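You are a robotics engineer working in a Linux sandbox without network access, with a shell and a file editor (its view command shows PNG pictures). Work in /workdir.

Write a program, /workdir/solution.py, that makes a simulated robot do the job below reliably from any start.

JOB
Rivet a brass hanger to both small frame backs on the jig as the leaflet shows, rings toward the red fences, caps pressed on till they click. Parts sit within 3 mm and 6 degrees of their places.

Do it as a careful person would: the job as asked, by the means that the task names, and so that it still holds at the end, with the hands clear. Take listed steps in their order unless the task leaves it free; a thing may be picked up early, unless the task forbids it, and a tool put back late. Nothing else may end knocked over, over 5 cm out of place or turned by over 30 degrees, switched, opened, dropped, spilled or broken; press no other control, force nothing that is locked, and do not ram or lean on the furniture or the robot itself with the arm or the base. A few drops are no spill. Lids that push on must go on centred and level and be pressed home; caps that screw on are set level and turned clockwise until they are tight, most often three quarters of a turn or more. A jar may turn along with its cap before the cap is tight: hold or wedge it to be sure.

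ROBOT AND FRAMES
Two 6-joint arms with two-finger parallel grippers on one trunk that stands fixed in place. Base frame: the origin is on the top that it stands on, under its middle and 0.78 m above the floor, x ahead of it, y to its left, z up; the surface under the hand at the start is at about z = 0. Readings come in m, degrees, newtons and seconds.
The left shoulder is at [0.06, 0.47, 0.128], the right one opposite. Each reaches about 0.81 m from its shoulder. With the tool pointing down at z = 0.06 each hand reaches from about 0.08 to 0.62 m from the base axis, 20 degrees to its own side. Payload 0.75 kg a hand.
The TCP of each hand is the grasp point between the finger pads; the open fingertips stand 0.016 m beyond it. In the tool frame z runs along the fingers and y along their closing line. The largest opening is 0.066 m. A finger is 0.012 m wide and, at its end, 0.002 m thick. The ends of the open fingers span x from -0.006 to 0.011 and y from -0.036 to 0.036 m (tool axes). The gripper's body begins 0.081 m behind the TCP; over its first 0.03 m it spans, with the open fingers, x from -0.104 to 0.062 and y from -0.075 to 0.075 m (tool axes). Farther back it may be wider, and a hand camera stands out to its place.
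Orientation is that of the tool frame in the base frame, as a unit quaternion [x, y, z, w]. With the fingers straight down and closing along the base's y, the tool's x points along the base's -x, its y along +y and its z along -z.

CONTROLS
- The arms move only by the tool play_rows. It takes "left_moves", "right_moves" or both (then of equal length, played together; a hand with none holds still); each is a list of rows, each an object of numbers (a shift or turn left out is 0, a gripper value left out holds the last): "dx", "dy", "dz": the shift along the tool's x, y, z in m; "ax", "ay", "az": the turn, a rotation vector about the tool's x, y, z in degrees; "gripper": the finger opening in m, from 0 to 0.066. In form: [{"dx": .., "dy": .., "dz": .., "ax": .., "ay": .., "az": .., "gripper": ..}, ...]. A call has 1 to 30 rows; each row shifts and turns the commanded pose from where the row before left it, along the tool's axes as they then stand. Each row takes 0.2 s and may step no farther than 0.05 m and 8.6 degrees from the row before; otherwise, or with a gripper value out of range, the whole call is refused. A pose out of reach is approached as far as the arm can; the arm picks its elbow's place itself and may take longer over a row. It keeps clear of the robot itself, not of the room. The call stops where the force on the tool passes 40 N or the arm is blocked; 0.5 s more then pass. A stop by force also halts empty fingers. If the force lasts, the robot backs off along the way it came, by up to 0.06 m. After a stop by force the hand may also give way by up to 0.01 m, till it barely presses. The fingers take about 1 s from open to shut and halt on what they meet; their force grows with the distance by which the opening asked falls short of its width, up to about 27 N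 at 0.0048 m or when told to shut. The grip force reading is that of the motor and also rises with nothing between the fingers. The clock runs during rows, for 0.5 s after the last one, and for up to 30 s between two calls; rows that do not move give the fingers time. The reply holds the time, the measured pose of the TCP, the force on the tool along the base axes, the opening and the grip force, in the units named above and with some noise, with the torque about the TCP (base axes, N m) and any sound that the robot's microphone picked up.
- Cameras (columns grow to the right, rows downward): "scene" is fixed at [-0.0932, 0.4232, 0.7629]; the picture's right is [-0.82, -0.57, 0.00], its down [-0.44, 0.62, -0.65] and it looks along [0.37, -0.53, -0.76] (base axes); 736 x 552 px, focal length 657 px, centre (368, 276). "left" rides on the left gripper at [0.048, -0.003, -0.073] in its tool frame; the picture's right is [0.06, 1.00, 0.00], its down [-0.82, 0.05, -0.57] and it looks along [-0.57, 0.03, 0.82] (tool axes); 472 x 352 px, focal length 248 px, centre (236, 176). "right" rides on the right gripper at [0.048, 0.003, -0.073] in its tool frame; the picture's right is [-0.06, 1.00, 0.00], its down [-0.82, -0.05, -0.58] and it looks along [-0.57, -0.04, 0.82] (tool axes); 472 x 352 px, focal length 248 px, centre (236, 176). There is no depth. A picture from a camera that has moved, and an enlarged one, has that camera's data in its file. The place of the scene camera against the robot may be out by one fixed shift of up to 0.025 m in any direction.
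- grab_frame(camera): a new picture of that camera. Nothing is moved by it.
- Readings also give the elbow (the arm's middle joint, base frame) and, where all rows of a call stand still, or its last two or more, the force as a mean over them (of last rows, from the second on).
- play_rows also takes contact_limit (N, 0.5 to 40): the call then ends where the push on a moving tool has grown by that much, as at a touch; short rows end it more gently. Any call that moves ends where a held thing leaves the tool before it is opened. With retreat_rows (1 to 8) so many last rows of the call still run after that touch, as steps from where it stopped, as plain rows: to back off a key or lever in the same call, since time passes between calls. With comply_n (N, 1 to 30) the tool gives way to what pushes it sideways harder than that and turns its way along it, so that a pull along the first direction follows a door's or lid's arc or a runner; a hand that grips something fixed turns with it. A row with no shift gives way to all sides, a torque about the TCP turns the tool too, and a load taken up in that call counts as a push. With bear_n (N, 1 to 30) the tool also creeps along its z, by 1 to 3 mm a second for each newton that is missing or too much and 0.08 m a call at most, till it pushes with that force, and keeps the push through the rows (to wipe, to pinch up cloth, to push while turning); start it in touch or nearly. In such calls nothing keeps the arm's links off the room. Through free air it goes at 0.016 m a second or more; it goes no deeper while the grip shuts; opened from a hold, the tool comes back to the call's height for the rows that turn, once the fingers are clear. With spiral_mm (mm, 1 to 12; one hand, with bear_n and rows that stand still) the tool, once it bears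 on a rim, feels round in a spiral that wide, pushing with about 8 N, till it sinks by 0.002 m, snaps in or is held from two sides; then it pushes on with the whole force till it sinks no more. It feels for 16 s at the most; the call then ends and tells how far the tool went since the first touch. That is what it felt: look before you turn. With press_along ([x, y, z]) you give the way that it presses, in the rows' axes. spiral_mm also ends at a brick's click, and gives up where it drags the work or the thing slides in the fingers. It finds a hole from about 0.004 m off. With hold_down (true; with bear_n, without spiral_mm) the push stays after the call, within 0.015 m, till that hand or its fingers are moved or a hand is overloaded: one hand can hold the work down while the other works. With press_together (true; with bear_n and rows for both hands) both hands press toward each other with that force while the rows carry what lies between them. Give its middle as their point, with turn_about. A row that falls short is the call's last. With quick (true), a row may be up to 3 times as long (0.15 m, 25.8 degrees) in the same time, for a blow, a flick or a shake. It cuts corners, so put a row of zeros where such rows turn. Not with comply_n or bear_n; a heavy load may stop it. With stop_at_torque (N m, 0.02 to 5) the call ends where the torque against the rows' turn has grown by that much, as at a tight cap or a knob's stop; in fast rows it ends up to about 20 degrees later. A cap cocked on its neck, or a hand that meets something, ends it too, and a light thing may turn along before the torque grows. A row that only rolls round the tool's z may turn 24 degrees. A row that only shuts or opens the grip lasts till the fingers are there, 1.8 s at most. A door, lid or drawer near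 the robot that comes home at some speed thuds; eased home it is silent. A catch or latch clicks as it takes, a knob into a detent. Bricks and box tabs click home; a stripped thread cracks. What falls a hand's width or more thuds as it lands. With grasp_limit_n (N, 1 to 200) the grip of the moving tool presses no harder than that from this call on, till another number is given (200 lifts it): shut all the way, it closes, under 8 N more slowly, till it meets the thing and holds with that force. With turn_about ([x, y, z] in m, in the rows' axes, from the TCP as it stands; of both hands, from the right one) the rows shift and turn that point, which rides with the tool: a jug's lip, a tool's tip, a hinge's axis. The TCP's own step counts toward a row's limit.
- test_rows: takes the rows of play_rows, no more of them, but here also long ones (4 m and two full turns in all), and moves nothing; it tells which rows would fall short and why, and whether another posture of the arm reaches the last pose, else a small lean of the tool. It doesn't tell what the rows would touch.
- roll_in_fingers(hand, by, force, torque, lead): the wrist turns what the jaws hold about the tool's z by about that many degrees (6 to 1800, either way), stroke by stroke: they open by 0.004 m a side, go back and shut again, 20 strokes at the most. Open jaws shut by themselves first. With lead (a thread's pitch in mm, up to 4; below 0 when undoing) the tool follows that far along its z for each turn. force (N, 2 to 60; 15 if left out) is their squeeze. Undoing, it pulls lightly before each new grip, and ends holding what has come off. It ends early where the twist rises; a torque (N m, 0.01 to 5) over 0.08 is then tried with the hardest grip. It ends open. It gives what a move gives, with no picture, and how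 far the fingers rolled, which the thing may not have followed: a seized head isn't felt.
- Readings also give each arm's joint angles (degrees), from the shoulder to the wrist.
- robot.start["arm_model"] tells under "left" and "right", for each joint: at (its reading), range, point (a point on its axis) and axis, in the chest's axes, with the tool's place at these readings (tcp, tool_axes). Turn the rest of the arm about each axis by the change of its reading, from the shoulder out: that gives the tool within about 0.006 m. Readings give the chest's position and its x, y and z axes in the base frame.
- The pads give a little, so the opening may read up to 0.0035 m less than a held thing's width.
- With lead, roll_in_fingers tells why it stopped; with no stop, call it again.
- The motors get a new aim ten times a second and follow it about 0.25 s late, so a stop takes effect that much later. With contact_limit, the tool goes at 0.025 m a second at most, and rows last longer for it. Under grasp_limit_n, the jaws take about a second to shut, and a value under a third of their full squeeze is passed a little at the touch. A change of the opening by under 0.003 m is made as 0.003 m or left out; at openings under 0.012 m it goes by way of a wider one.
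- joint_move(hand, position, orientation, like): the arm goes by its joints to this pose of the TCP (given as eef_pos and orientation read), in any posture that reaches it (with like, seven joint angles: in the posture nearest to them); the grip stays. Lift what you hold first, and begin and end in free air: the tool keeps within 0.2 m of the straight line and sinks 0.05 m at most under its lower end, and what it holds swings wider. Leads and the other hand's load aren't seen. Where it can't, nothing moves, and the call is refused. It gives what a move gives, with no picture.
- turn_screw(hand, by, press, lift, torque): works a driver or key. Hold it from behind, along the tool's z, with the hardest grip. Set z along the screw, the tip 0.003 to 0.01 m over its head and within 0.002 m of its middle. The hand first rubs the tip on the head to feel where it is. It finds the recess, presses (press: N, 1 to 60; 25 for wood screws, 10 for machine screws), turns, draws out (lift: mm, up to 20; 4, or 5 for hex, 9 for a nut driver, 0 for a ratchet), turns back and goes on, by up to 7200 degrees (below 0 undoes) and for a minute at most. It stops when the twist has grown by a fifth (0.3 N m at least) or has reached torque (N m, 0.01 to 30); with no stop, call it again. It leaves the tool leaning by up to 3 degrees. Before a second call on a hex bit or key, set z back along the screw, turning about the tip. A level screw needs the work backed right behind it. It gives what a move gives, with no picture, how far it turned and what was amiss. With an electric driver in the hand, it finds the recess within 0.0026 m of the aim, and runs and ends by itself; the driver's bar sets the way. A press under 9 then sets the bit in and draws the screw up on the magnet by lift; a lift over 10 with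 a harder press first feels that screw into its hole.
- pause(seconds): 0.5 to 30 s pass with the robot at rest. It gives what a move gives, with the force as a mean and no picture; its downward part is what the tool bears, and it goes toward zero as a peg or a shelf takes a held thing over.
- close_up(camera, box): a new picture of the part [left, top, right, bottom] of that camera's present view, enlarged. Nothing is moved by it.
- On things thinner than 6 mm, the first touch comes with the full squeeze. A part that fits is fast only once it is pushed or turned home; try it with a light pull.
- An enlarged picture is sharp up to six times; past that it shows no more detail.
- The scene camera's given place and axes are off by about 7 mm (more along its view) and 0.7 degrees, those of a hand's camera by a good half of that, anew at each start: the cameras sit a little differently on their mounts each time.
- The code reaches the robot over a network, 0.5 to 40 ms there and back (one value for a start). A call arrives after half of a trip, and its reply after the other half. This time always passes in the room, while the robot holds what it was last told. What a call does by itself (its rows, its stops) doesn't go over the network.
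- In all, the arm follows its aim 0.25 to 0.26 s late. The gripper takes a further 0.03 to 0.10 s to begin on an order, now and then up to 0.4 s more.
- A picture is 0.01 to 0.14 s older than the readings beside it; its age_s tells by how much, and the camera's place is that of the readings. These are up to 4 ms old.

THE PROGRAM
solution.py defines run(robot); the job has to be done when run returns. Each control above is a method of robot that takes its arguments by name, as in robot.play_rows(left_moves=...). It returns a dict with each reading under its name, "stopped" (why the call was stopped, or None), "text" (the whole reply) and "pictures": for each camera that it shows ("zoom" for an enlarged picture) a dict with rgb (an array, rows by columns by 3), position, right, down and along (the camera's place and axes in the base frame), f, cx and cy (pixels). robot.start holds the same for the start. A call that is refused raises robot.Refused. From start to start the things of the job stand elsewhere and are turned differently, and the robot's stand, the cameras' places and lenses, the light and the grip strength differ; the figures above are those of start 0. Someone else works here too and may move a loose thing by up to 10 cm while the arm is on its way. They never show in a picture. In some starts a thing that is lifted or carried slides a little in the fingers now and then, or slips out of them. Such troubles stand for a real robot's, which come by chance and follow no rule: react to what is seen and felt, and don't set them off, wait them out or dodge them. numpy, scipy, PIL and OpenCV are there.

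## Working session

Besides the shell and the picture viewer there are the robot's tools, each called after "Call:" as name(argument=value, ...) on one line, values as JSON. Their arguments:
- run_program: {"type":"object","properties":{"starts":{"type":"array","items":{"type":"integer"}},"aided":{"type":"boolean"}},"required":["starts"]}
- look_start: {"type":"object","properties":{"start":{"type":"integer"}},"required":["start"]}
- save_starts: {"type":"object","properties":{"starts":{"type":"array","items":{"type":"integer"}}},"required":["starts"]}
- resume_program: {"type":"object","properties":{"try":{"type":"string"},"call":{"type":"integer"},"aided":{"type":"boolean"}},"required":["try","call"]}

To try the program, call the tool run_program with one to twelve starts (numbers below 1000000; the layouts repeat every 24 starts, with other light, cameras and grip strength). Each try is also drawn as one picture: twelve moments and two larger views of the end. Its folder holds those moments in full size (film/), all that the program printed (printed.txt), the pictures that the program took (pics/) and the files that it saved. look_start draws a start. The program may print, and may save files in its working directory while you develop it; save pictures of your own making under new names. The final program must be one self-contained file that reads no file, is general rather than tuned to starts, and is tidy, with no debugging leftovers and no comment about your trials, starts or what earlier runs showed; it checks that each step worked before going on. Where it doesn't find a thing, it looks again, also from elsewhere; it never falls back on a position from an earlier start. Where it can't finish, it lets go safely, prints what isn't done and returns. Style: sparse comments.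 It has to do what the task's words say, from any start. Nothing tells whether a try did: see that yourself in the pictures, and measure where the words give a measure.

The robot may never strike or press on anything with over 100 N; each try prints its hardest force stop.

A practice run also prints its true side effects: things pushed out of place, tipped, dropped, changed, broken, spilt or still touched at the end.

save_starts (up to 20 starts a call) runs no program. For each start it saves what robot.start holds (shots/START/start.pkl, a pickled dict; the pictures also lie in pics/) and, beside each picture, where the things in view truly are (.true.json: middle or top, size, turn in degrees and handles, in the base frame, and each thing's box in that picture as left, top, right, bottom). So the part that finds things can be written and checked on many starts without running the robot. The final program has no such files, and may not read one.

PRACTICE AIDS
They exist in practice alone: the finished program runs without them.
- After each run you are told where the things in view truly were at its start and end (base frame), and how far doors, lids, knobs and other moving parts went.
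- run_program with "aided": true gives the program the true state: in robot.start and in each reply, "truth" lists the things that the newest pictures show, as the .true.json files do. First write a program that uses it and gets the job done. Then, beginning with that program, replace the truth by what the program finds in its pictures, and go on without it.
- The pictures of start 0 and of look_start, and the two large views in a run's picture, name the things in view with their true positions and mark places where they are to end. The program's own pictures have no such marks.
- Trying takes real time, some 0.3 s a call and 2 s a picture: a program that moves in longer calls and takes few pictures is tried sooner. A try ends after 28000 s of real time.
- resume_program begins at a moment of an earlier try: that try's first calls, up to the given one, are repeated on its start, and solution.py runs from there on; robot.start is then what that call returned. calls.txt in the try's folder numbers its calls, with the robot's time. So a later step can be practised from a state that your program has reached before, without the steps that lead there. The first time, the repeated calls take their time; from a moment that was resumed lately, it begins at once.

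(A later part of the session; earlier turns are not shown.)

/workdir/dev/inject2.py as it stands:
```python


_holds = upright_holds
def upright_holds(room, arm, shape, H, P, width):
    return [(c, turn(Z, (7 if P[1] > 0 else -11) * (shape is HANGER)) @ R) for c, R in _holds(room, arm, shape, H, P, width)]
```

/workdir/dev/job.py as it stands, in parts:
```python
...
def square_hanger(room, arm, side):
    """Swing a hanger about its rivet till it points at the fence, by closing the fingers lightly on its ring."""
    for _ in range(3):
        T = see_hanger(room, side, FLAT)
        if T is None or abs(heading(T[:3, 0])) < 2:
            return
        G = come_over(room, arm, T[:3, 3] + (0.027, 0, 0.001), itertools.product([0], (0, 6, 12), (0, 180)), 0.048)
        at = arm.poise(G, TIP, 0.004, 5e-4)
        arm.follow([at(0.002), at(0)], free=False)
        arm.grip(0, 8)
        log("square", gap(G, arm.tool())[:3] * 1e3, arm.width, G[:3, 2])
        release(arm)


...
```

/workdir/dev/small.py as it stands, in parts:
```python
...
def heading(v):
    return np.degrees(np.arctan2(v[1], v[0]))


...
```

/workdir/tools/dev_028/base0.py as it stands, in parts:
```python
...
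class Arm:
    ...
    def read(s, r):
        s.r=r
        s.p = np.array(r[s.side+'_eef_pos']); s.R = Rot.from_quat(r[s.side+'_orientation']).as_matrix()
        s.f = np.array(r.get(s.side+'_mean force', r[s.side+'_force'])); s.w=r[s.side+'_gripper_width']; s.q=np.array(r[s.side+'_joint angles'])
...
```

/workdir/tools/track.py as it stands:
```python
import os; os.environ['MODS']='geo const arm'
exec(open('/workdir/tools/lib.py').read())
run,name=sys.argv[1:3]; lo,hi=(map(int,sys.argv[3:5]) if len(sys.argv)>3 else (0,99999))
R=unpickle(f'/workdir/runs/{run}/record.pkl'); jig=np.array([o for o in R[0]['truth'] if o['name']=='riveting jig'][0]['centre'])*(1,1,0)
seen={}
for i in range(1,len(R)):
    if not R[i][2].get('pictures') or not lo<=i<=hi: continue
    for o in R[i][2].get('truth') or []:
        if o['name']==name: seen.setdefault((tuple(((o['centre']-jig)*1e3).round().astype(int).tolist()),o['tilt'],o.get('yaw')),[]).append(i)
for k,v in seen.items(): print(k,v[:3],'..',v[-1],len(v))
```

```bash
cd /workdir && python3 tools/track.py 030_start151 "small frame back" 225 600; python3 tools/track.py 030_start151 "brass hanger" 330 600;  tools/lg.sh 030 151 | sed -n '/set_hanger -1/,$p' | head -70; cat dev/arm.py
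```

```text
((-1, 62, 50), 0, -89.0) [231, 232, 238] .. 362 33
((0, -205, 50), 0, 90.0) [231, 232, 238] .. 240 5
((9, -212, 50), 0, 139.0) [248, 249, 250] .. 250 3
((-2, -212, 50), 0, -160.0) [260, 261, 262] .. 262 3
((1, -203, 50), 0, -105.0) [271, 272, 273] .. 279 5
((2, -64, 78), 8, -90.0) [289, 290] .. 290 2
((2, -65, 76), 7, -90.0) [292, 293] .. 293 2
((0, -63, 62), 8, -90.0) [297, 298] .. 298 2
((-1, -63, 50), 0, -91.0) [307, 308, 313] .. 408 20
((-1, 64, 50), 0, -88.0) [379, 382, 387] .. 566 40
((-1, -63, 50), 0, -90.0) [413] .. 413 1
((-2, -66, 50), 0, -85.0) [429] .. 429 1
((-1, -66, 50), 0, -85.0) [441, 444, 447] .. 483 14
((-1, -66, 50), 0, -86.0) [498, 503, 504] .. 566 15
((56, 66, 59), 1, -82.0) [334] .. 334 1
((-2, -302, 27), 0, -90.0) [334, 339, 362] .. 390 7
((56, 65, 54), 0, -83.0) [339] .. 339 1
((56, 62, 54), 0, -92.0) [362] .. 362 1
((56, 66, 54), 0, -87.0) [379, 382, 387] .. 566 40
((-1, -302, 27), 0, -90.0) [396] .. 396 1
((-1, -303, 53), 0, -90.0) [398] .. 398 1
((75, -73, 79), 1, -102.0) [401, 402] .. 402 2
((55, -67, 58), 2, -101.0) [408] .. 408 1
((56, -67, 54), 0, -102.0) [413] .. 413 1
((56, -66, 54), 0, -97.0) [429] .. 429 1
((55, -64, 54), 0, -90.0) [441, 444, 447] .. 469 11
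((55, -63, 54), 0, -90.0) [475, 480, 483] .. 483 3
((56, -64, 54), 0, -91.0) [498, 503, 504] .. 566 15
[382] ----- set_hanger -1
[387] inspect hanger 0.73 [0.2  0.01 0.1 ] [ 0.02  0.01 -0.55]
[390] pick right hanger 0 -1 0 False 29 [ 0. -0.  0.] seen 0.75 [-0.18 -0.32  0.61]
[393] poise 2 [-0.2  -0.48 -1.25] elbow 129
[394] at [-0.2   0.13 -0.37]
[396] in hand [0.52 0.39] 0.0172 [-0.35 -0.05  0.04] 0 hanger z27 t0 d0 27
[398] in hand [0.64 0.51] 0.0172 [-0.07  0.03 -0.04] 1 hanger z53 t0 d1 53
[401] target 0.48 [-0.83  0.18  0.  ]
[402] in hand [0.67 0.53] 0.0172 [ 0.03 -0.    0.03] 0 hanger z79 t1 d1 78
[406] poise 2 [0.07 0.06 0.77] elbow 81
[408] in hand [0.52 0.   0.4 ] 0.0172 [ 0.08  0.12 -0.03] 2 hanger z58 t2 d1 57
[408] down 0.5 [-0.13 -0.65 -5.69] 2 [-4.97 -6.01 -0.26]
[413] inspect hanger 0.67 [ 0.05  0.54 -0.01] [ -0.01   0.01 -13.16]
[422] poise 6 [ 0.05 -0.67  0.32] elbow 77
[424] square [ 2.05 -2.64 -0.31] 0.0282 [ 0.  0. -1.]
[429] inspect hanger 0.65 [-0.72 -0.18 -0.03] [-0.01  0.02 -7.57]
[434] poise 2 [ 0.11  0.19 -0.14] elbow 77
[436] square [ 1.23  0.55 -0.21] 0.0279 [ 0.  0. -1.]
[441] inspect hanger 0.66 [-1.13  0.75 -0.  ] [-0.    0.01 -1.  ]
[444] inspect hanger 0.68 [-1.7   1.16 -0.25] [-0.29  0.37 -0.86]
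[444] ----- set_cap -1
[446] survey right [   5.41 -228.87  249.84] 0
[449] identify cap [0.5  0.5  0.16] [  70.59 -147.66   17.  ] 0 -140 cap z17 t0 d1
[452] identify cap [0.65 0.63 0.25] [  70.06 -147.52   17.05] 0 -78 cap z17 t0 d1
[452] found [  70.06 -147.52   17.05] 0
[455] pick right cap 0 90 0 False 25 [ 0.  0. -0.] seen 0.57 [ 0.16 -0.47  0.58]
[460] poise 4 [ 0.86 -0.3   0.81] elbow 96
[461] at [ 0.29 -0.07 -0.36]
[463] in hand [0.72 0.66] 0.0132 [ 0.59 -0.05 -0.08] 0 cap z17 t0 d0 18
[465] in hand [0.76 0.7 ] 0.0132 [ 0.07  0.01 -0.  ] 0 cap z41 t0 d0 42
[468] target 0.57 [-0.92  0.47 -0.  ]
[469] in hand [0.71 0.65] 0.0132 [ 0.01 -0.01  0.01] 0 cap z81 t1 d1 81
[473] poise 2 [ 0.32 -0.11  0.13] elbow 82
[475] in hand [0.76 0.   0.7 ] 0.0132 [ 0.    0.   -0.01] 2 cap z59 t2 d0 59
[475] down 1.0 [ 0.4   0.45 -6.04] 2 [-2.88 -3.93  0.41]
[480] inspect cap 0.68 [-0.62  0.96  0.2 ] [-0.49 -0.04  0.  ]
[480] ----- press_cap -1
[483] inspect cap 0.73 [-0.15  0.9   0.03] [-0.68 -0.7  -0.  ]
[489] poise 3 [-0.5   0.08  0.69] elbow 81
[491] press 8 [0.02 0.15 0.24] [3.07 2.95 7.66]
[492] press 14 [-0.69 -0.17 -0.13] [ 4.57  3.4  13.53]
[493] press 19 [-0.84 -0.33 -0.26] [ 3.1   1.7  17.57]
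[494] REPLY None snap
[494] press 24 [-0.48 -0.92 -1.01] [ 6.1   4.62 22.88]
[498] inspect cap 0.73 [-0.64  0.45 -0.57] [ 0.49 -0.52  0.  ]
[498] ----- set_cap 1
[502] survey left [  5.7  225.89 243.03] 0
[505] identify cap [0.2  0.2  0.17] [228.67 178.96   0.1 ] 90 -172 -
[506] identify cap [0.54 0.52 0.25] [148.01 148.35   5.  ] 0 131 cap z5 t0 d0
[509] identify cap [0.53 0.51 0.13] [148.96 146.8    5.05] 0 133 cap z5 t0 d2
[509] found [148.96 146.8    5.05] 0
[512] pick left cap 0 0 12 False 25 [0. 0. 0.] seen 0.52 [-0.15  0.38  0.56]
[515] poise 2 [ 0.51  0.43 -1.26] elbow 60
[516] at [-0.3   1.01 -0.78]
[518] in hand [0.37 0.  ] 0.0132 [-0.72  0.16  0.13] 0 cap z5 t0 d1 6
[520] in hand [0.71 0.67] 0.0132 [-0.04  0.05  0.07] 1 cap z27 t0 d1 28
[523] target 0.63 [-0.25  0.88  0.01]
[524] in hand [0.63 0.6 ] 0.0132 [ 0.04 -0.01  0.08] 1 cap z84 t0 d0 84
[532] poise 6 [ 0.2  -0.02 -1.32] elbow 64
[534] in hand [0.65 0.   0.61] 0.0132 [-0.03 -0.01  0.06] 2 cap z59 t1 d0 60
[534] down 1.1 [-0.38  0.25 -5.99] 2 [-6.03  8.88 -0.47]
[539] inspect cap 0.69 [-0.25  0.94  1.5 ] [-0.7 -0.5 -0. ]
[539] ----- press_cap 1
[542] inspect cap 0.67 [-0.66  0.88  0.11] [-0.84  0.07  0.  ]
[547] poise 2 [-0.51 -0.1   0.77] elbow 62
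[549] press 8 [ 1.28  0.64 -0.01] [-3.88  3.14  5.98]
[550] REPLY None snap
[550] press 14 [ 0.86  0.97 -0.76] [ 0.66 -4.04 12.29]
[557] TROUBLE the left arm was stopped: out of reach ['cap_is_home', 'cap_is_set', 'see_cap', 'inspect', 'look_at', 'visit', 'reach', 'follow']
[566] inspect cap 0.76 [ 0.04  0.58 -0.67] [ 0.02 -0.86 -0.  ]


class Trouble(Exception):
    """A step did not work out."""


MISHAPS = Trouble, ValueError, cv2.error


def gap(A, B):
    return np.concatenate([B[:3, 3] - A[:3, 3], rotvec(B[:3, :3] @ A[:3, :3].T)])


def between(A, B, step, swing):
    e = gap(A, B)
    n = int(max(1, np.ceil(np.linalg.norm(e[:3]) / step), np.ceil(np.linalg.norm(e[3:]) / swing)))
    return [pose(rot(t * e[3:]) @ A[:3, :3], A[:3, 3] + t * e[:3]) for t in np.arange(1, n + 1) / n]


def shifted(T, d):
    return pose(T[:3, :3], T[:3, 3] + d)


def tip_at(R, P, point=TIP):
    return pose(R, P - R @ point)


def facing(yaw, lean=0.0, roll=0.0):
    """Tool axes: down, leaning by so many degrees toward the heading yaw, rolled about the fingers."""
    return turn(Z, yaw) @ turn(Y, 180 - lean) @ turn(Z, roll)


class Kinematics:
    def __init__(self, start, side):
        model = start["arm_model"][side]
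        self.used = [i for i, (lo, hi) in enumerate(model["range"]) if hi > lo]
        chest = pose(np.eye(3), start["chest position"])
        self.at = np.radians(model["at"])[self.used]
        self.limits = np.radians(model["range"])[self.used]
        self.axes = unit(np.array(model["axis"])[self.used])
        self.points = apply(chest, np.array(model["point"])[self.used])
        u, _, vt = np.linalg.svd(np.array(model["tool_axes"]).T)
        self.tool = chest @ pose(u @ vt, model["tcp"])
        self.skew = np.array([np.cross(np.eye(3), a) for a in self.axes])

    def chain(self, q):
        R, p, axes, points = np.eye(3), np.zeros(3), [], []
        for a, c, K, d in zip(self.axes, self.points, self.skew, q - self.at):
            axes.append(R @ a)
            points.append(R @ c + p)
            R = R @ (np.eye(3) + np.sin(d) * K + (1 - np.cos(d)) * K @ K)
            p = points[-1] - R @ c
        return np.array(axes), np.array(points), pose(R, p) @ self.tool

    def forward(self, q):
        return self.chain(q)[2]

    def jacobian(self, q):
        axes, points, T = self.chain(q)
        return np.vstack([np.cross(axes, T[:3, 3] - points).T, axes.T]), T

    def inverse(self, T, q):
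        for _ in range(40):
            J, now = self.jacobian(q)
            e = gap(now, T)
            if np.abs(e).max() < 1e-6:
                return q
            step = np.linalg.solve(J.T @ J + 1e-6 * np.eye(6), J.T @ e)
            q = q + step * min(1, 0.4 / np.abs(step).max())
        return None

    def allows(self, q, margin=0.05):
        return bool(np.all((q > self.limits[:, 0] + margin) & (q < self.limits[:, 1] - margin)))


class Arm:
    """One arm, in the frame of the jig. Its joints stick, so commands lead by a learnt dead band."""

    def __init__(self, robot, side):
        self.robot, self.side = robot, side
        self.sign = 1 if side == "left" else -1
        self.kin = Kinematics(robot.start, side)
        self.base = self.stand = np.eye(4)
        self.pair, self.held, self.clicks = [self], None, 0
        self.offsets, self.errors, self.sightings = np.zeros(6), np.zeros(18), []
        self.read(robot.start)
        self.aim = self.kin.forward(self.q)
        self.lens = View(robot.start["pictures"][side])
        self.mount = self.given_mount = inv(self.aim) @ self.lens.T
        self.band = np.radians([0.1, 0.5, 0.25, 0.1, 0.1, 0.1])
        self.doubt = np.array([np.diag(np.radians([0.3, b]) ** 2) for b in (0.05, 0.2, 0.1, 0.05, 0.05, 0.05)])

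    def read(self, reply):
        get = lambda name: reply[f"{self.side}_{name}"]
        q = np.radians(get("joint angles"))[self.kin.used]
        J, T = self.kin.jacobian(q)
        e = gap(T, pose(Rotation.from_quat(get("orientation")).as_matrix(), get("eef_pos")))
        weight = vec(15, 15, 15, 1, 1, 1)
        A = np.vstack([J * weight[:, None], np.eye(6)])
        self.q = q + np.linalg.lstsq(A, np.r_[e * weight, np.zeros(6)], rcond=None)[0]
        self.force = np.array(reply.get(f"{self.side}_mean force", get("force")))
        self.width = get("gripper_width")
        self.clicks += any(sound in str(reply.get("heard")) for sound in ("snap", "click"))

    def call(self, control, **options):
        try:
            return getattr(self.robot, control)(**options)
        except self.robot.Refused as refusal:
            raise Trouble(f"the robot refused: {refusal}") from refusal

    def play(self, rows, **options):
        """Both arms take in the reply, for an idle arm creeps too."""
        reply = self.call("play_rows", **{f"{self.side}_moves": rows}, **options)
        for arm in self.pair:
            arm.read(reply)
        return reply

    def tool(self, q=None):
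        return self.base @ self.kin.forward((self.q if q is None else q) + self.offsets)

    def solve(self, T, near=None):
        q = self.kin.inverse(inv(self.base) @ T, (self.q if near is None else near) + self.offsets)
        return q - self.offsets if q is not None and self.kin.allows(q - self.offsets) else None

    def posture(self, T):
        """The joint angles for a pose, with the elbow up and the wrist bent away from its dead centre."""
        local = inv(self.base) @ T
        wrist = apply(local, (0, 0, -0.2)) - self.kin.points[0]
        heading = -self.sign * np.arctan2(wrist[1], wrist[0])
        for roll in (0, 1.5, -1.5):
            q = self.kin.inverse(local, vec(heading, 0.1, 1.4, roll, 1.4, 0))
            if q is not None:
                q = (q + np.pi) % (2 * np.pi) - np.pi
                if q[4] < 0:
                    q[3:] = q[3] - np.copysign(np.pi, q[3]), -q[4], q[5] - np.copysign(np.pi, q[5])
                if self.kin.allows(q - self.offsets, 0.09) and q[4] > 0.25:
                    return q - self.offsets
        return None

    def rise(self, q, by):
        path = [q]
        for P in between(self.tool(q), shifted(self.tool(q), by * Z), 0.02, 1) if by > 0 else []:
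            q = self.solve(P, q)
            if q is None or q[4] < 0.15:
                break
            path.append(q)
        return path

    def rows(self, poses):
        steps = [inv(A) @ B for A, B in zip([self.aim] + poses, poses)]
        values = [np.r_[D[:3, 3], np.degrees(rotvec(D[:3, :3]))].round(8).tolist() for D in steps]
        return [dict(zip(("dx", "dy", "dz", "ax", "ay", "az"), row)) for row in values]

    def can(self, path, onward):
        """Whether the robot would let the arm run through these joint positions, with leeway at the onward ones."""
        leeway = [shifted(self.kin.forward(q), 0.006 * (d - Z / 2)) for q in onward for d in (X, Y, -X, -Y)]
        poses = [self.kin.forward(q) for q in path[::-1][::1 + len(path) // (30 - len(leeway))][::-1]] + leeway
        text = self.call("test_rows", **{f"{self.side}_moves": self.rows(poses)})["text"]
        keep("can", text)
        return "every row is in reach" in text

    def send(self, aims, grip=None):
        """Play joint aims; gives why the arm stopped short, if it did."""
        poses = [self.aim]
        for q in aims:
            poses += between(poses[-1], self.kin.forward(q), 0.048, 0.145)
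        for i in range(1, len(poses), 30):
            rows = self.rows(poses[i:i + 30])
            if grip is not None:
                rows[0]["gripper"] = float(grip)
            reply = self.play(rows)
            self.aim = poses[i:i + 30][-1]
            stop = reply["stopped"] or "out of reach" * ("out of reach" in reply["text"])
            if stop:
                self.aim = self.kin.forward(self.q)
                self.doubt[:, 0, 0] += np.radians(1) ** 2
                return stop
        return None

    def follow(self, path, grip=None, free=True):
        """Run through joint positions; free says that nothing is touched, so the miss is all friction."""
        start = last = self.q
        before = ([start] + path)[-2]
        if np.abs(path[-1] - before).max() > 0.03:
            path = path[:-1] + [before + t * (path[-1] - before) for t in (0.6, 0.9, 1)]
        aims, way = [], np.zeros(6)
        for q in path:
            moving = np.abs(q - last) > 1e-4
            way = np.where(moving, np.sign(q - last), way)
            last = np.where(moving, q, last)
            aims.append(q + way * self.band)
        stop = self.send(aims + [aims[-1]] * 3, grip)
        if stop:
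            raise Trouble(f"the {self.side} arm was stopped: {stop}")
        if free and self.force[2] > 15:
            self.doubt[:, 0, 0] += np.radians(1) ** 2
            raise Trouble(f"the {self.side} hand has come down on something")
        if free:
            self.learn(start, path[-1], way)

    def learn(self, start, goal, way):
        """Share the miss between the dead band and an error in the pose taken to be commanded."""
        miss, drift = goal - self.q, np.zeros(6)
        keep("learn", (self.side, start, goal, self.q, way, self.band.copy()))
        if np.abs(miss).max() > 0.015:
            log("resync", self.side, np.degrees(miss))
            self.doubt[:, 0, 0] += miss ** 2
        self.doubt[:, 0, 0] += (0.01 * np.linalg.norm(goal - start)) ** 2 + np.radians(0.05) ** 2
        self.doubt[:, 1, 1] += np.radians(0.005) ** 2
        for j in np.flatnonzero(way):
            h = vec(1, way[j])
            gain = self.doubt[j] @ h / (h @ self.doubt[j] @ h + np.radians(0.08) ** 2)
            drift[j] = gain[0] * miss[j]
            self.band[j] = np.clip(self.band[j] + gain[1] * miss[j], 0, 0.03)
            self.doubt[j] -= np.outer(gain, h @ self.doubt[j])
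        self.aim = self.kin.forward(self.kin.inverse(self.aim, goal) - drift)

    def line(self, T, step=0.03, start=None):
        q = self.q if start is None else start
        path = []
        for P in between(self.tool(q), T, step, 4 * step + 0.01):
            q = self.solve(P, q)
            if q is None:
                raise Trouble(f"the {self.side} arm cannot reach")
            path.append(q)
        return path

    def move(self, T, step=0.03, grip=None, free=True):
        self.follow(self.line(T, step), grip, free)

    def poise(self, T, point, above, within, sway=2):
        """Hover with a point of the tool right over where T has it; gives the joints as a function of that height.

        Small steps and reversals stick, so each try is a hop along a slope on which every joint keeps moving.
        """
        goal, P = self.line(T)[-1], apply(T, point)
        joints = lambda axis, h: self.solve(tip_at(turn(axis, sway * h / 0.008) @ T[:3, :3], P + h * Z, point), goal)
        ends = [(joints(axis, 0.008), joints(axis, -0.008)) for axis in unit(box_points(-np.ones(3), np.ones(3), 1.1))]
        curves = [((a - b) / 0.016, (a + b - 2 * goal) / 2 / 0.008 ** 2)
                  for a, b in ends if a is not None and b is not None]
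        if not curves:
            raise Trouble(f"the {self.side} arm cannot reach")
        slope, bend = max(curves, key=lambda c: np.min(np.abs(c[0] / self.band.clip(0.002))[:5]))
        at = lambda height: goal + height * slope + height ** 2 * bend
        for k in range(12):
            self.follow([at(above + 0.007)] * 2 + [at(above)])
            miss = apply(self.tool(), point) - P - above * Z
            if np.linalg.norm(miss * (1, 1, 0.5)) < within * (1 + k / 10):
                break
        log("poise", k, miss * 1e3, "elbow", round(np.degrees(goal[2])))
        return at

    def press(self, point, force):
        """Bear straight down with a point of the tool: each soft joint is led by its share of the load."""
        J, T = self.kin.jacobian(self.q)
        down = -force * inv(self.base)[:3, 2]
        lead = J.T @ np.r_[down, np.cross(T[:3, :3] @ point, down)] / JOINT_STIFFNESS
        return self.send([self.q + lead] * 4)

    def grip(self, width, limit=200):
        self.play([{"gripper": float(width)}, {}, {}], grasp_limit_n=limit)
        return self.width

    def view(self, picture):
        view = View(picture)
        view.T = self.tool() @ self.mount
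        view.fingers = np.split(apply(inv(self.mount), finger_points(self.width)), 2)
        return view

    def look(self):
        return self.view(self.call("grab_frame", camera=self.side)["pictures"][self.side])

    def zoom(self, P, radius):
        """An enlarged picture round a point."""
        C = apply(inv(self.tool() @ self.mount), P)
        size = self.lens.size
        half = np.clip(radius * self.lens.f / C[2], size[1] / 12, size[1] / 2) * size / size[1]
        middle = np.clip(self.lens.pixel(C), half, size - half)
        return self.enlarge(np.r_[middle - half, middle + half])

    def enlarge(self, box):
        box = np.round(box).astype(int).tolist()
        return self.view(self.call("close_up", camera=self.side, box=box)["pictures"]["zoom"])

    def calibrate(self, camera, information, q=None):
        """Add a sighting of the camera's true pose, at joints q or else in the tool's frame, and refit the arm."""
        floor = np.diag(vec(2e-4, 2e-4, 2e-4, 1e-3, 1e-3, 1e-3) ** 2)
        weight = np.linalg.cholesky(np.linalg.inv(np.linalg.inv(information) + floor)).T
        self.sightings.append((q, camera, weight))
        spread = np.r_[np.repeat((0.01, 0.05, 0.004, 0.007), 3), 0.02, 0.02, 0.003, 0.01, 0.01, 0.03]

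        def misfit(x):
            self.offsets, self.mount, self.base = x[:6], self.given_mount @ nudge(x[6:12]), self.stand @ nudge(x[12:])
            out = [x / spread]
            for joints, seen, w in self.sightings:
                D = inv(seen) @ (self.mount if joints is None else self.tool(joints) @ self.mount)
                out.append(w @ np.r_[D[:3, 3], rotvec(D[:3, :3])])
            return np.concatenate(out)

        self.errors = least_squares(misfit, self.errors, loss="soft_l1", f_scale=2, x_scale=spread).x
        misfit(self.errors)
```

```bash
cd /workdir && cat tools/calls.py; cat tools/lib.py; cat dev/const.py; sed -n 1,80p dev/shapes.py
```

```text
import os; os.environ['MODS']='geo const arm'
exec(open('/workdir/tools/lib.py').read())
run=sys.argv[1]; lo,hi=map(int,sys.argv[2:4])
R=unpickle(f'/workdir/runs/{run}/record.pkl'); jig=np.array([o for o in R[0]['truth'] if o['name']=='riveting jig'][0]['centre'])*(1,1,0)
for i in range(lo,hi+1):
    n,k,r=R[i]
    if n=='test_rows': print(i,'test',r['text'][:170]); continue
    if n!='play_rows': print(i,n,k.get('camera')); continue
    s='left' if 'left_moves' in k else 'right'; Rm=Rotation.from_quat(r[s+'_orientation']).as_matrix()
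    print(i,s,len(k[s+'_moves']),'tip',((r[s+'_eef_pos']+Rm@TIP-jig)*1e3).round(1),'z',Rm[:,2],'x',Rm[:,0],'F',np.round(r[s+'_force']),'q',np.round(np.delete(r[s+'_joint angles'],2)),'w',r[s+'_gripper_width'],(r['stopped'] or '')[:20])
import os,pickle,json,sys
from PIL import Image
for f in os.environ.get('MODS','geo const arm vis').split():
    exec(compile(open(f'/workdir/dev/{f}.py').read(),f'/workdir/dev/{f}.py','exec'))
np.set_printoptions(precision=2, suppress=True, linewidth=200)
log=print
def loadpic(path):
    path=path.replace('.png','')
    c=json.load(open(path+'.json')); c['rgb']=np.array(Image.open(path+'.png').convert('RGB')); return c
def draw(view,Ms,scale=1,cols=((0,255,255),(255,0,255),(255,255,0),(0,255,0))):
    im=cv2.resize(view.rgb.astype(np.uint8),None,fx=scale,fy=scale,interpolation=cv2.INTER_CUBIC)
    for M,col in zip(Ms,cols*9):
        for u in view.project(np.atleast_2d(M)[:,:3]):
            if abs(u).max()<1e4: cv2.circle(im,tuple((((u+.5)*scale-.5)*16).round().astype(int)),12,col,-1,cv2.LINE_AA,4)
    return im
def sheet(ims,out='/tmp/a.png',cols=3,w=None):
    if w: ims=[cv2.resize(i,(w,int(i.shape[0]*w/i.shape[1])),interpolation=cv2.INTER_AREA) for i in ims]
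    H=max(i.shape[0] for i in ims);W=max(i.shape[1] for i in ims)
    M=np.zeros((H*((len(ims)+cols-1)//cols),W*cols,3),np.uint8)
    for k,i in enumerate(ims): M[k//cols*H:k//cols*H+i.shape[0],k%cols*W:k%cols*W+i.shape[1]]=i
    Image.fromarray(M).save(out)
def unpickle(path):
    out=[]
    with open(path,'rb') as f:
        while True:
            try: out.append(pickle.load(f))
            except EOFError: return out
def kept(run,name): return [(n,t) for n,k,t in unpickle(f'/workdir/runs/{run}/kept.pkl') if k==name]
_P={}
def picfile(run,n):
    import glob
    if run not in _P:
        R=unpickle(f'/workdir/runs/{run}/record.pkl')
        calls=[i for i in range(1,len(R)) if R[i][2].get('pictures')]
        files=[f for f in sorted(glob.glob(f'/workdir/runs/{run}/pics/*.png'),key=lambda f:int(f.split('/')[-1].split('_')[0])) if '/000_' not in f]
        if len(files)!=len(calls): print('mismatch',len(files),len(calls))
        _P[run]=dict(zip(calls,files))
    return _P[run][n]
def kview(run,n,d):
    v=View.__new__(View); v.__dict__.update(d)
    v.rgb=np.array(Image.open(picfile(run,n)).convert('RGB'),np.float32) if d['rgb'] is None else cv2.imdecode(d['rgb'],1).astype(np.float32); return v
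def offline(s,jx=None):
    class Rb: start=pickle.load(open(f'/workdir/shots/{s}/start.pkl','rb'))
    room=Room([Arm(Rb,'left'),Arm(Rb,'right')])
    for a in room.arms:
        a.base=pose(np.eye(3),(-(jx or (0.335 if s in(7,9,12,19) else 0.285)),0.06,0))
        a.q=a.posture(a.base @ pose(facing(0), (0.26, a.sign * 0.41, 0.22)))
    return room
keep=lambda *a:None
keep_view=keep

# Lengths in metres. The working frame has its origin on the table under the jig's middle, x toward the fences.
BOARD_Z, ANVIL_Z, ANVIL_Y, ANVIL_HALF = 0.012, 0.048, 0.064, 0.028
POCKET_X, POCKET_R, BACK_Z, TIP_Z = 0.04, 0.0078, 0.051, 0.0605
STAND_Y, POST_Y, POST_Z, PEG_X = 0.205, 0.302, 0.024, -0.018
FLOORS = (-0.007, 0, BOARD_Z, 0.018, ANVIL_Z, BACK_Z)
TIP = vec(0.003, 0, 0.016)
STEEL, RED, WOOD = unit(vec((-0.6, 0.3, 1), (1, -0.7, -0.3), (1, -0.25, -0.4)))
OPEN, SPARE = 0.066, 0.011
JOINT_STIFFNESS = vec(43, 265, 227, 10.4, 37, 10.4)


class Turned:
    """A part with a round outline. Its rims are radius and height in mm, and whether the rim is sharp."""

    def __init__(self, name, rims, waist, lying, topples):
        self.name, self.lying, self.topples = name, lying, topples
        self.profile, self.sharp = np.array(rims)[:, :2] / 1000, [rim[2] for rim in rims]
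        self.middle, self.radius, self.grain = vec(0, 0, self.profile[[0, -1], 1].mean()), 0.011, 1.7e-4
        self.waist = self.profile[waist:waist + 2]
        self.rims = [circle(vec(0, 0, z), r, 2 * int(4 + 3000 * r)) for r, z in self.profile]
        self.points = np.vstack(self.rims)[:, :3]

    def edges(self, T, eye):
        """The sharp rims in sight and the silhouette."""
        rows = [np.column_stack([rim, np.full(len(rim), sharp)]) for rim, sharp in zip(self.rims, self.sharp)]
        eye = apply(inv(T), eye)
        rho, toward = np.hypot(*eye[:2]), np.arctan2(eye[1], eye[0])
        for (r0, z0), (r1, z1) in zip(self.profile, self.profile[1:]):
            ratio = (r0 + (eye[2] - z0) * (r1 - r0) / (z1 - z0)) / rho if z1 - z0 > 0.0012 else 1
            for a in (toward + np.arccos(ratio), toward - np.arccos(ratio)) if abs(ratio) < 0.999 else ():
                out = vec(np.cos(a), np.sin(a), 0)
                side = segment(r0 * out + z0 * Z, r1 * out + z1 * Z, 0.001 * np.linalg.norm(eye) / rho)
                rows.append(np.column_stack([side, np.ones(len(side))]))
        M = np.vstack(rows)
        steps = np.outer((1, -1), np.geomspace(3e-4, 0.016, 12))[..., None, None]
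        ray = M[:, :3] + steps * unit(eye - M[:, :3])
        within = np.interp(ray[..., 2], *self.profile.T[::-1], -1, -1) - np.hypot(ray[..., 0], ray[..., 1])
        before, behind = within.max(1) > 3e-5
        return carried(T, M[~before & (~behind | (M[:, 9] > 0)), :9])

    def rests(self, step=10):
        """The poses in which it can lie at the origin."""
        tilts = [(self.lying, a) for a in range(0, 360, step)] + [(0, 0)] + [(180, 0)] * (self.lying == 90)
        return [self.resting(turn(Z, a) @ turn(Y, tilt)) for tilt, a in tilts]

    def resting(self, R):
        return pose(R, -R @ self.middle * (1, 1, 0) - (self.points @ R[2]).min() * Z)


class Ring:
    """A round edge, such as the rim of a pocket."""

    middle, radius, grain = np.zeros(3), 0.011, 1.7e-4

    def __init__(self, name, radius):
        self.name, self.rim = name, circle(np.zeros(3), radius, int(12 + 6000 * radius))

    def edges(self, T, eye):
        return carried(T, self.rim)


class Back:
    """A frame back: the origin is the middle of its underside, x points to the end with the hole."""

    name, middle, radius, grain = "frame back", vec(0, 0, 0.003), 0.1, 5e-4
    half, hole = vec(0.09, 0.05, 0.0015), vec(POCKET_X, 0, 0.003)
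    points = box_points(-half, half, 0.012) + 0.0015 * Z

    def edges(self, T, eye, sharp=False):
        """The outline; sharp leaves out the sides whose face shows, where the edge is seen double."""
        eye, corners = apply(inv(T), eye), [self.half * c for c in ((-1, -1, 0), (1, -1, 0), (1, 1, 0), (-1, 1, 0))]
        rows = []
        for a, b in zip(corners, corners[1:] + corners):
            top = 0.003 * Z * (np.cross(b - a, eye - a)[2] > 0)
            if top.any() or not sharp:
                rows.append(segment(a + top, b + top, 0.004, WOOD))
        return carried(T, np.vstack(rows))


class Hanger:
    """A hanger: the origin is under the middle of its hole, x points to the ring."""

    name, middle, radius, grain = "hanger", vec(0.017, 0, 0.002), 0.026, 2e-4
    points = box_points(vec(-0.009, -0.014, 0), vec(0.043, 0.014, 0.006), 0.007)

    def __init__(self):
        end = circle(0.0015 * Z, 0.009, 48)
        self.tab = np.vstack([circle(0.0015 * Z, 0.00363, 24), end[end[:, 0] < 0]]
                             + [segment((0, y, 0.0015), (0.017, y, 0.0015), 0.0012) for y in (-0.009, 0.009)])
```

```bash
cd /workdir && cat dev/backs.py
```

```text
def fit_outline(arm, view, T):
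    """Refine a back's pose by its outline in a whole view and its hole in an enlarged one, and rate the hole."""
    near = arm.zoom(apply(T, BACK.hole), 0.02)
    sharp, hole = recognise(near, HOLE, [T @ spot(*BACK.hole)], 0.007, LEVEL)
    keep_view("watch", near, ("hole", hole, sharp))
    T, rim = tip_at(T[:3, :3], hole[:3, 3], BACK.hole), HOLE.edges(spot(*BACK.hole), None)
    for final, reaches in ((False, (10, 8, 6, 4, 3)), (True, (3, 2, 2))):
        sides = BACK.edges(np.eye(4), apply(inv(T), view.T[:3, 3]), final)
        model = lambda x, v: carried(T @ nudge(x), sides if v is view else rim)
        T = T @ nudge(fit_edges([view, near], model, (0.005, 0.005, 0.005, 0.05, 0.1, 0.1), reaches)[0])
    keep_view("watch", view, ("frame back", T, sharp))
    return sharp, T


def see_back(room, arm):
    """The pose of this side's back, which lies near where it last was; its hole tells the ends apart."""
    x, y = room.loose["back", arm.sign][0][:2, 3]
    for far in (0.02, 0.06):
        look_at(room, vec(x, y, BACK_Z), 0.27, [arm], (-90, -60, 90))
        view = arm.look()
        places = patch(x - far, x + far, y - far, y + far, ANVIL_Z, 0.015)
        score, T = recognise(view, BACK, [pose(turn(Z, a), P) for a in range(0, 180, 4) for P in places], 0.008, FLAT)
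        keep_view("watch", view, ("frame back", T, score))
        ends, span = [T, T @ pose(turn(Z, 180), np.zeros(3))], 0.002 if on_stand(T, arm.sign) else 0.008
        holes = [watch(arm, HOLE, E @ spot(*BACK.hole), span, LEVEL)[0] for E in ends]
        T = ends[np.argmax(holes)]
        log("back", round(score, 2), np.round(holes, 2), T[:3, 3] * 1e3, round(heading(T[:3, 0]), 1))
        if min(score, max(holes)) > 0.25:
            T = T if on_stand(T, arm.sign) else fit_outline(arm, view, T)[1]
            room.loose["back", arm.sign] = slab(T)
            return T
    raise Trouble("the frame back is not to be seen")


def on_stand(T, side):
    return abs(T[0, 3]) < 0.05 and abs(T[1, 3] - side * STAND_Y) < 0.025


def stand_place(side):
    """How a back lies ready on its stand: hole toward the fences, near end turned away from the shoulder."""
    return pose(turn(Z, 16 * side), (-0.004, side * (STAND_Y + 0.003), ANVIL_Z))


def swing_back(room, arm, T, goal, angle):
    """Turn a back on its stand: one finger pins it near the middle while the other pushes its long edge."""
    way, middle, plans = np.sign(angle), apply(T, BACK.middle), []
    for finger, side in itertools.product((1, -1), (0, 180)):
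        first, poses = heading(T[:3, 0]) + side - 48 * way, []
        for t in np.linspace(0, 1, 4 + int(abs(angle) / 6)):
            about = turn(Z, first + t * (1.08 * angle + 6 * way))
            pin = middle + t * (goal - middle) + 0.013 * about @ X - 0.005 * Z
            poses.append(tip_at(about @ turn(Y, 4.5) @ facing(90 * finger), pin, TIP + finger * 0.034 * Y))
        path = [arm.posture(poses[0])]
        for P in poses:
            path.append(None if path[-1] is None else arm.solve(P, path[-1]))
        if path[-1] is not None:
            drift = turn(Z, heading(T[:3, 0]) + side + angle / 2) @ Y * angle * 1.5e-4
            cost = np.linalg.norm(middle + drift - goal) + 0.001 * np.abs(np.array(path)[:, 5]).max()
            plans.append((cost, poses[0], path[1:]))
    for _, first, path in sorted(plans, key=lambda p: p[0]):
        if room.reach(arm, shifted(first, 0.025 * Z), first, grip=OPEN):
            arm.move(shifted(first, 0.009 * Z), 0.01)
            arm.follow(arm.line(first, 0.003) + path[1:], free=False)
            log("turned", round(angle), gap(arm.tool(path[-1]), arm.tool())[:3] * 1e3, arm.force)
            return arm.move(shifted(arm.tool(), 0.025 * Z), 0.008)
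    raise Trouble("the frame back cannot be turned round")


def square_back(room, arm):
    """Have this side's back lie ready on its stand; gives its pose."""
    place = stand_place(arm.sign)
    for _ in range(9):
        T = see_back(room, arm)
        angle = heading(T[:3, :3].T @ place[:3, 0])
        if not on_stand(T, arm.sign):
            take_back(room, arm, T, place)
            put_back(room, arm, place)
        elif abs(angle) < 7 and np.abs(gap(place, T)[:2]).max() < 0.011:
            return T
        else:
            swing_back(room, arm, T, apply(place, BACK.middle), angle / np.ceil(abs(angle) / 65 + 1e-9))
    raise Trouble("the frame back will not lie square")


def edge_grips(room, arm, T, goal):
    """Level grips on the near end of a back that also serve at its goal, the best first."""
    options = []
    for across, yaw, roll in itertools.product((-0.032, -0.016, 0, 0.016, 0.032), range(-35, 36, 5), (-90, 90)):
        G = tip_at(facing(yaw, 83, roll), vec(-0.07, across, 0.026))
        lever, fingers = abs(np.cross(apply(G, TIP), G[:3, 2])[2]), apply(T @ G, finger_points(OPEN))
        if lever > 0.03 or min(distance(fingers, solid).min() for solid in room.fixed) < 0.003:
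            continue
        poses = [place @ shifted(G, -back * G[:3, 2]) for place in (goal, T) for back in (0.04, 0)]
        joints = [arm.posture(P) for P in poses]
        if all(q is not None for q in joints):
            free = min(0.012, *map(room.body_room, poses), *(0.002 + room.arm_room(arm, q) / 3 for q in joints))
            options += [(0.2 * lever + 3e-5 * abs(yaw) - free, T @ G)] * int(free > 0.003)
    return [G for _, G in sorted(options, key=lambda o: o[0])]


def take_back(room, arm, T, goal):
    """Pinch the overhanging end of a back and lift it."""
    for G in edge_grips(room, arm, T, goal):
        before = shifted(G, -0.04 * G[:3, 2] - 0.005 * Z)
        if room.reach(arm, shifted(before, 0.03 * Z), before, G, grip=OPEN):
            break
    else:
        raise Trouble("the end of the frame back is out of reach")
    arm.follow(arm.line(before, 0.01))
    arm.move(G, 0.01)
    log("in", gap(G, arm.tool())[:3] * 1e3, np.degrees(gap(G, arm.tool())[3:]), np.degrees(arm.q), apply(inv(T) @ G, TIP) * 1e3)
    if arm.grip(0) < 0.001:
        raise Trouble("the fingers missed the frame back")
    tips = apply(arm.tool(), TIP)
    R = rot(np.cross(T[:3, 2], arm.tool()[:3, 1] * np.sign(G[2, 1]))) @ T[:3, :3]
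    H = inv(arm.tool()) @ tip_at(R, tips, apply(inv(T), tips) * (1, 1, 0) + 0.0015 * Z)
    del room.loose["back", arm.sign]
    arm.held = BACK, H
    arm.move(shifted(arm.tool(), 0.02 * Z), 0.01)


def over_rivet(room, H, tip, yaw=0):
    """The tool pose that has a held back's hole at a rivet's tip, sloping no more than keeps the hand off the bench."""
    for slope in np.arange(6, 20, 0.5):
        R = turn(Z, yaw) @ turn(Y, slope)
        lowest = tip_at(R, tip * (1, 1, 0) + ANVIL_Z * Z, vec(POCKET_X, 0, 0.05 * np.radians(-slope)))
        if room.body_room(lowest @ inv(H)) > 0.008:
            break
    return tip_at(R, tip, BACK.hole) @ inv(H)


def see_held_back(arm, watcher, span):
    view, T = watcher.look(), arm.tool() @ arm.held[1]
    score, T = recognise(view, BACK, [T @ pose(turn(Z, a), np.zeros(3)) for a in range(-12, 13, 2)], span, FREE)
    sharp, T = fit_outline(watcher, view, T)
    log("held", round(score, 2), round(sharp, 2), gap(arm.tool() @ arm.held[1], T)[:3] * 1e3, np.degrees(rotvec(T[:3, :3])), "hole", apply(T, BACK.hole) * 1e3)
    if score < 0.35 or sharp < 0.25:
        raise Trouble("the frame back is not seen in the hand")
    arm.held = BACK, inv(arm.tool()) @ T
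    return arm.held[1]


def let_down(room, arm):
    """Open, so that the end of the back sinks on the lower finger, and draw away."""
    T = arm.tool() @ arm.held[1]
    room.loose["back", arm.sign] = slab(pose(turn(Z, heading(T[:3, 0])), vec(*T[:2, 3], ANVIL_Z)))
    arm.grip(OPEN)
    arm.held = None
    clear = shifted(arm.tool(), min(0, 0.074 - apply(arm.tool(), TIP)[2]) * Z)
    arm.move(shifted(clear, -0.04 * clear[:3, 2] - 0.005 * Z), 0.01)
    arm.move(shifted(arm.tool(), 0.03 * Z), 0.01)


def put_back(room, arm, place):
    G = over_rivet(room, arm.held[1], apply(place, BACK.hole) + 0.008 * Z, heading(place[:3, 0]))
    room.travel(arm, shifted(G, 0.018 * Z))
    arm.follow(arm.line(G, 0.006), free=False)
    let_down(room, arm)


def uncover(room, side):
    """Lay this side's back on its empty anvil, so as to get at what is under it."""
    arm, place = room.arms[side < 0], spot(-0.007, side * ANVIL_Y, ANVIL_Z)
    if on_stand(room.loose["back", side][0], side):
        room.park(room.other(arm))
        take_back(room, arm, square_back(room, arm), place)
        put_back(room, arm, place)


def lay_back(room, arm, watcher, tip):
    """Thread a held back on to a rivet, guided by the other hand's camera."""
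    aim = vec(min(tip[0], POCKET_X) - 0.0002, *tip[1:])
    room.travel(arm, shifted(over_rivet(room, arm.held[1], aim), 0.018 * Z))
    for k in range(5):
        H = see_held_back(arm, watcher, 0.015)
        arm.move(shifted(over_rivet(room, H, aim), 0.011 * Z), 0.01)
        if k == 0:
            continue
        at = arm.poise(shifted(over_rivet(room, H, aim), 0.003 * Z), apply(H, BACK.hole), 0.002, 5e-4, 1)
        arm.follow([at(0), at(-0.0025), at(-0.005)], free=False)
        score, stub = watch(watcher, CROWN, spot(*tip), 0.002, LEVEL)
        sharp, seen = watch(watcher, HOLE, arm.tool() @ H @ spot(*BACK.hole), 0.004, LEVEL)
        log("down", (apply(arm.tool() @ H, BACK.hole) - tip) * 1e3, "stub", round(score, 2), (stub[:3, 3] - tip) * 1e3, "hole", round(sharp, 2), (seen[:3, 3] - tip) * 1e3)
        if min(score, sharp) > 0.4 and np.hypot(*gap(stub, seen)[:2]) < 0.0017:
            return let_down(room, arm)
        arm.move(shifted(arm.tool(), 0.012 * Z), 0.006)
    raise Trouble("the frame back does not go over the rivet")
```

```bash
cd /workdir && python3 tools/calls.py 030_start151 413 441; sed -n 80,110p dev/shapes.py; ls runs/030_start151/pics | sed -n 1,3p
```

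```text
413 close_up right
414 test every row is in reach
415 right 17 tip [ 69.  -62.   65.3] z [ 0.04 -0.03 -1.  ] x [-1.   -0.09 -0.03] F [1. 1. 3.] q [46. 30. 75. -3. 75. 42.] w 0.048 
416 right 6 tip [ 68.2 -61.4  54.4] z [ 0.04 -0.02 -1.  ] x [-1.   -0.09 -0.04] F [-5. -5. -1.] q [46. 30. 77. -2. 72. 42.] w 0.048 
417 right 6 tip [ 67.9 -63.4  54.3] z [ 0.04 -0.02 -1.  ] x [-0.99 -0.09 -0.04] F [-4. -5.  0.] q [46. 30. 78. -3. 72. 42.] w 0.048 
418 right 6 tip [ 70.7 -62.2  53.2] z [ 0.04 -0.02 -1.  ] x [-1.   -0.09 -0.04] F [-4. -4.  0.] q [46. 30. 77. -2. 72. 42.] w 0.048 
419 right 6 tip [ 68.  -61.9  53.3] z [ 0.04 -0.01 -1.  ] x [-1.   -0.09 -0.04] F [-4. -4.  0.] q [46. 30. 78. -2. 72. 41.] w 0.048 
420 right 6 tip [ 69.7 -62.6  54.2] z [ 0.04 -0.02 -1.  ] x [-0.99 -0.09 -0.04] F [-4. -5. -1.] q [46. 30. 77. -3. 72. 42.] w 0.048 
421 right 6 tip [ 68.2 -63.2  54.4] z [ 0.04 -0.02 -1.  ] x [-0.99 -0.09 -0.04] F [-5. -7. -0.] q [46. 30. 78. -3. 72. 42.] w 0.048 
422 right 6 tip [ 68.6 -62.7  54.7] z [ 0.04 -0.02 -1.  ] x [-0.99 -0.09 -0.04] F [-4. -5.  1.] q [46. 30. 77. -2. 72. 41.] w 0.048 
423 right 5 tip [ 68.6 -62.   50.3] z [ 0.04 -0.04 -1.  ] x [-1.   -0.09 -0.03] F [-1. -2.  0.] q [46. 31. 76. -3. 73. 42.] w 0.048 
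424 right 3 tip [ 70.6 -64.7  50.2] z [ 0.04 -0.04 -1.  ] x [-1.   -0.08 -0.03] F [-0. -1.  4.] q [46. 31. 76. -3. 73. 42.] w 0.0282 
425 right 3 tip [ 70.  -62.2  50.2] z [ 0.04 -0.03 -1.  ] x [-1.   -0.09 -0.04] F [2. 1. 2.] q [46. 31. 76. -3. 73. 42.] w 0.0392 
426 right 6 tip [ 69.7 -62.7  70.5] z [ 0.03 -0.04 -1.  ] x [-1.   -0.09 -0.03] F [ 2.  1. -4.] q [46. 30. 74. -3. 76. 42.] w 0.0392 
427 test every row is in reach
428 right 15 tip [ 72.2 -55.1  96.1] z [ 0.04 -0.03 -1.  ] x [-0.71 -0.7  -0.01] F [-6. -5. -2.] q [47. 30. 69. -3. 81.  3.] w 0.066 
429 close_up right
430 test every row is in reach
431 right 17 tip [ 67.  -63.4  64.2] z [ 0.04 -0.04 -1.  ] x [-1.   -0.09 -0.03] F [-1. -2.  1.] q [46. 30. 76. -3. 75. 42.] w 0.048 
432 right 6 tip [ 68.8 -62.3  55.7] z [ 0.04 -0.01 -1.  ] x [-1.   -0.09 -0.04] F [-3. -4. -0.] q [46. 30. 77. -2. 72. 42.] w 0.048 
433 right 6 tip [ 68.4 -62.7  54.3] z [ 0.04 -0.01 -1.  ] x [-1.   -0.09 -0.04] F [-6. -6. -1.] q [46. 30. 78. -2. 72. 42.] w 0.048 
434 right 6 tip [ 67.8 -62.5  54.2] z [ 0.04 -0.02 -1.  ] x [-1.   -0.09 -0.04] F [-6. -5. -0.] q [46. 30. 78. -2. 72. 42.] w 0.048 
435 right 5 tip [ 68.7 -62.1  50.3] z [ 0.04 -0.04 -1.  ] x [-0.99 -0.1  -0.03] F [-6. -6. -1.] q [46. 31. 76. -3. 73. 42.] w 0.048 
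436 right 3 tip [ 69.1 -62.2  50.3] z [ 0.04 -0.04 -1.  ] x [-0.99 -0.1  -0.04] F [-4. -5.  0.] q [46. 31. 76. -3. 73. 42.] w 0.0279 
437 right 3 tip [ 68.6 -62.2  50.4] z [ 0.04 -0.04 -1.  ] x [-0.99 -0.09 -0.03] F [-5. -5.  0.] q [46. 31. 76. -3. 73. 42.] w 0.0389 
438 right 6 tip [ 69.6 -61.2  71.2] z [ 0.03 -0.05 -1.  ] x [-1.   -0.09 -0.03] F [ 1.  1. -3.] q [46. 30. 73. -3. 77. 42.] w 0.0389 
439 test every row is in reach
440 right 15 tip [ 72.4 -55.3  95.5] z [ 0.04 -0.03 -1.  ] x [-0.71 -0.7  -0.01] F [-5. -4. -0.] q [47. 30. 69. -3. 80.  3.] w 0.066 
441 close_up right
                             + [segment((0, y, 0.0015), (0.017, y, 0.0015), 0.0012) for y in (-0.009, 0.009)])
        ring = vec((23.4, -13.1, 3), (31.3, -13.1, 3), (40.1, -7.2, 3), (42, 0, 3)) / 1000
        ring = np.vstack([ring, ring[-2::-1] * (1, -1, 1)])
        self.rods = [(vec(0.021, -0.008, 0.003), vec(0.021, 0.008, 0.003), 0.003)]
        self.rods += [(a, b, 0.00115) for a, b in zip(ring, ring[1:])]

    def edges(self, T, eye):
        eye, rows = apply(inv(T), eye), [self.tab]
        for a, b, radius in self.rods:
            out = radius * unit(np.cross(b - a, eye - a))
            rows += [segment(a + side, b + side, 0.0022) for side in (out, -out)]
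        return carried(T, np.vstack(rows))

    def rests(self, step=10):
        return [tip_at(turn(Z, a), np.zeros(3), self.middle * (1, 1, 0)) for a in range(0, 360, step // 2)]


RIVET = Turned("rivet", [(6.1, 0, 1), (7, 0.7, 0), (7, 1.7, 1), (3, 1.7, 1), (3, 12.8, 0), (1.9, 14.5, 1)], 3, 110, 40)
CAP = Turned("cap", [(3.35, 0, 1), (7.1, 0, 1), (7.1, 7.6, 0), (5.95, 9.4, 1), (3, 10, 0)], 1, 90, 35)
STUB = Turned("rivet's tip", [(3, -7.5, 0), (3, -1.7, 0), (1.9, 0, 1)], 0, 90, 0)
POCKET, HOLE, CROWN = Ring("pocket", POCKET_R), Ring("hole", 0.0038), Ring("rivet's end", 0.0019)
BACK, HANGER = Back(), Hanger()


def shrunk(view, k):
    small = copy.copy(view)
    small.size = np.round(view.size * min(1, k))
    k = small.size[0] / view.size[0]
    small.f, small.c = view.f * k, (view.c + 0.5) * k - 0.5
    small.rgb = cv2.resize(view.rgb, tuple(small.size.astype(int)), interpolation=cv2.INTER_AREA)
    return small
000_left.json
000_left.png
000_right.json
```

```bash
cd /workdir && python3 - <<'E'
p='dev/job.py'; s=open(p).read()
s=s.replace("abs(heading(T[:3, 0])) < 2:","abs(heading(T[:3, 0])) < 3:").replace("(0.027, 0, 0.001)","(0.027, 0, 0.002)")
open(p,'w').write(s)
E
grep -n "0.027, 0, 0.002\|< 3:" dev/job.py; tools/mk.sh inject2.py
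```

```text
127:        if T is None or abs(heading(T[:3, 0])) < 3:
129:        G = come_over(room, arm, T[:3, 3] + (0.027, 0, 0.002), itertools.product([0], (0, 6, 12), (0, 180)), 0.048)
```

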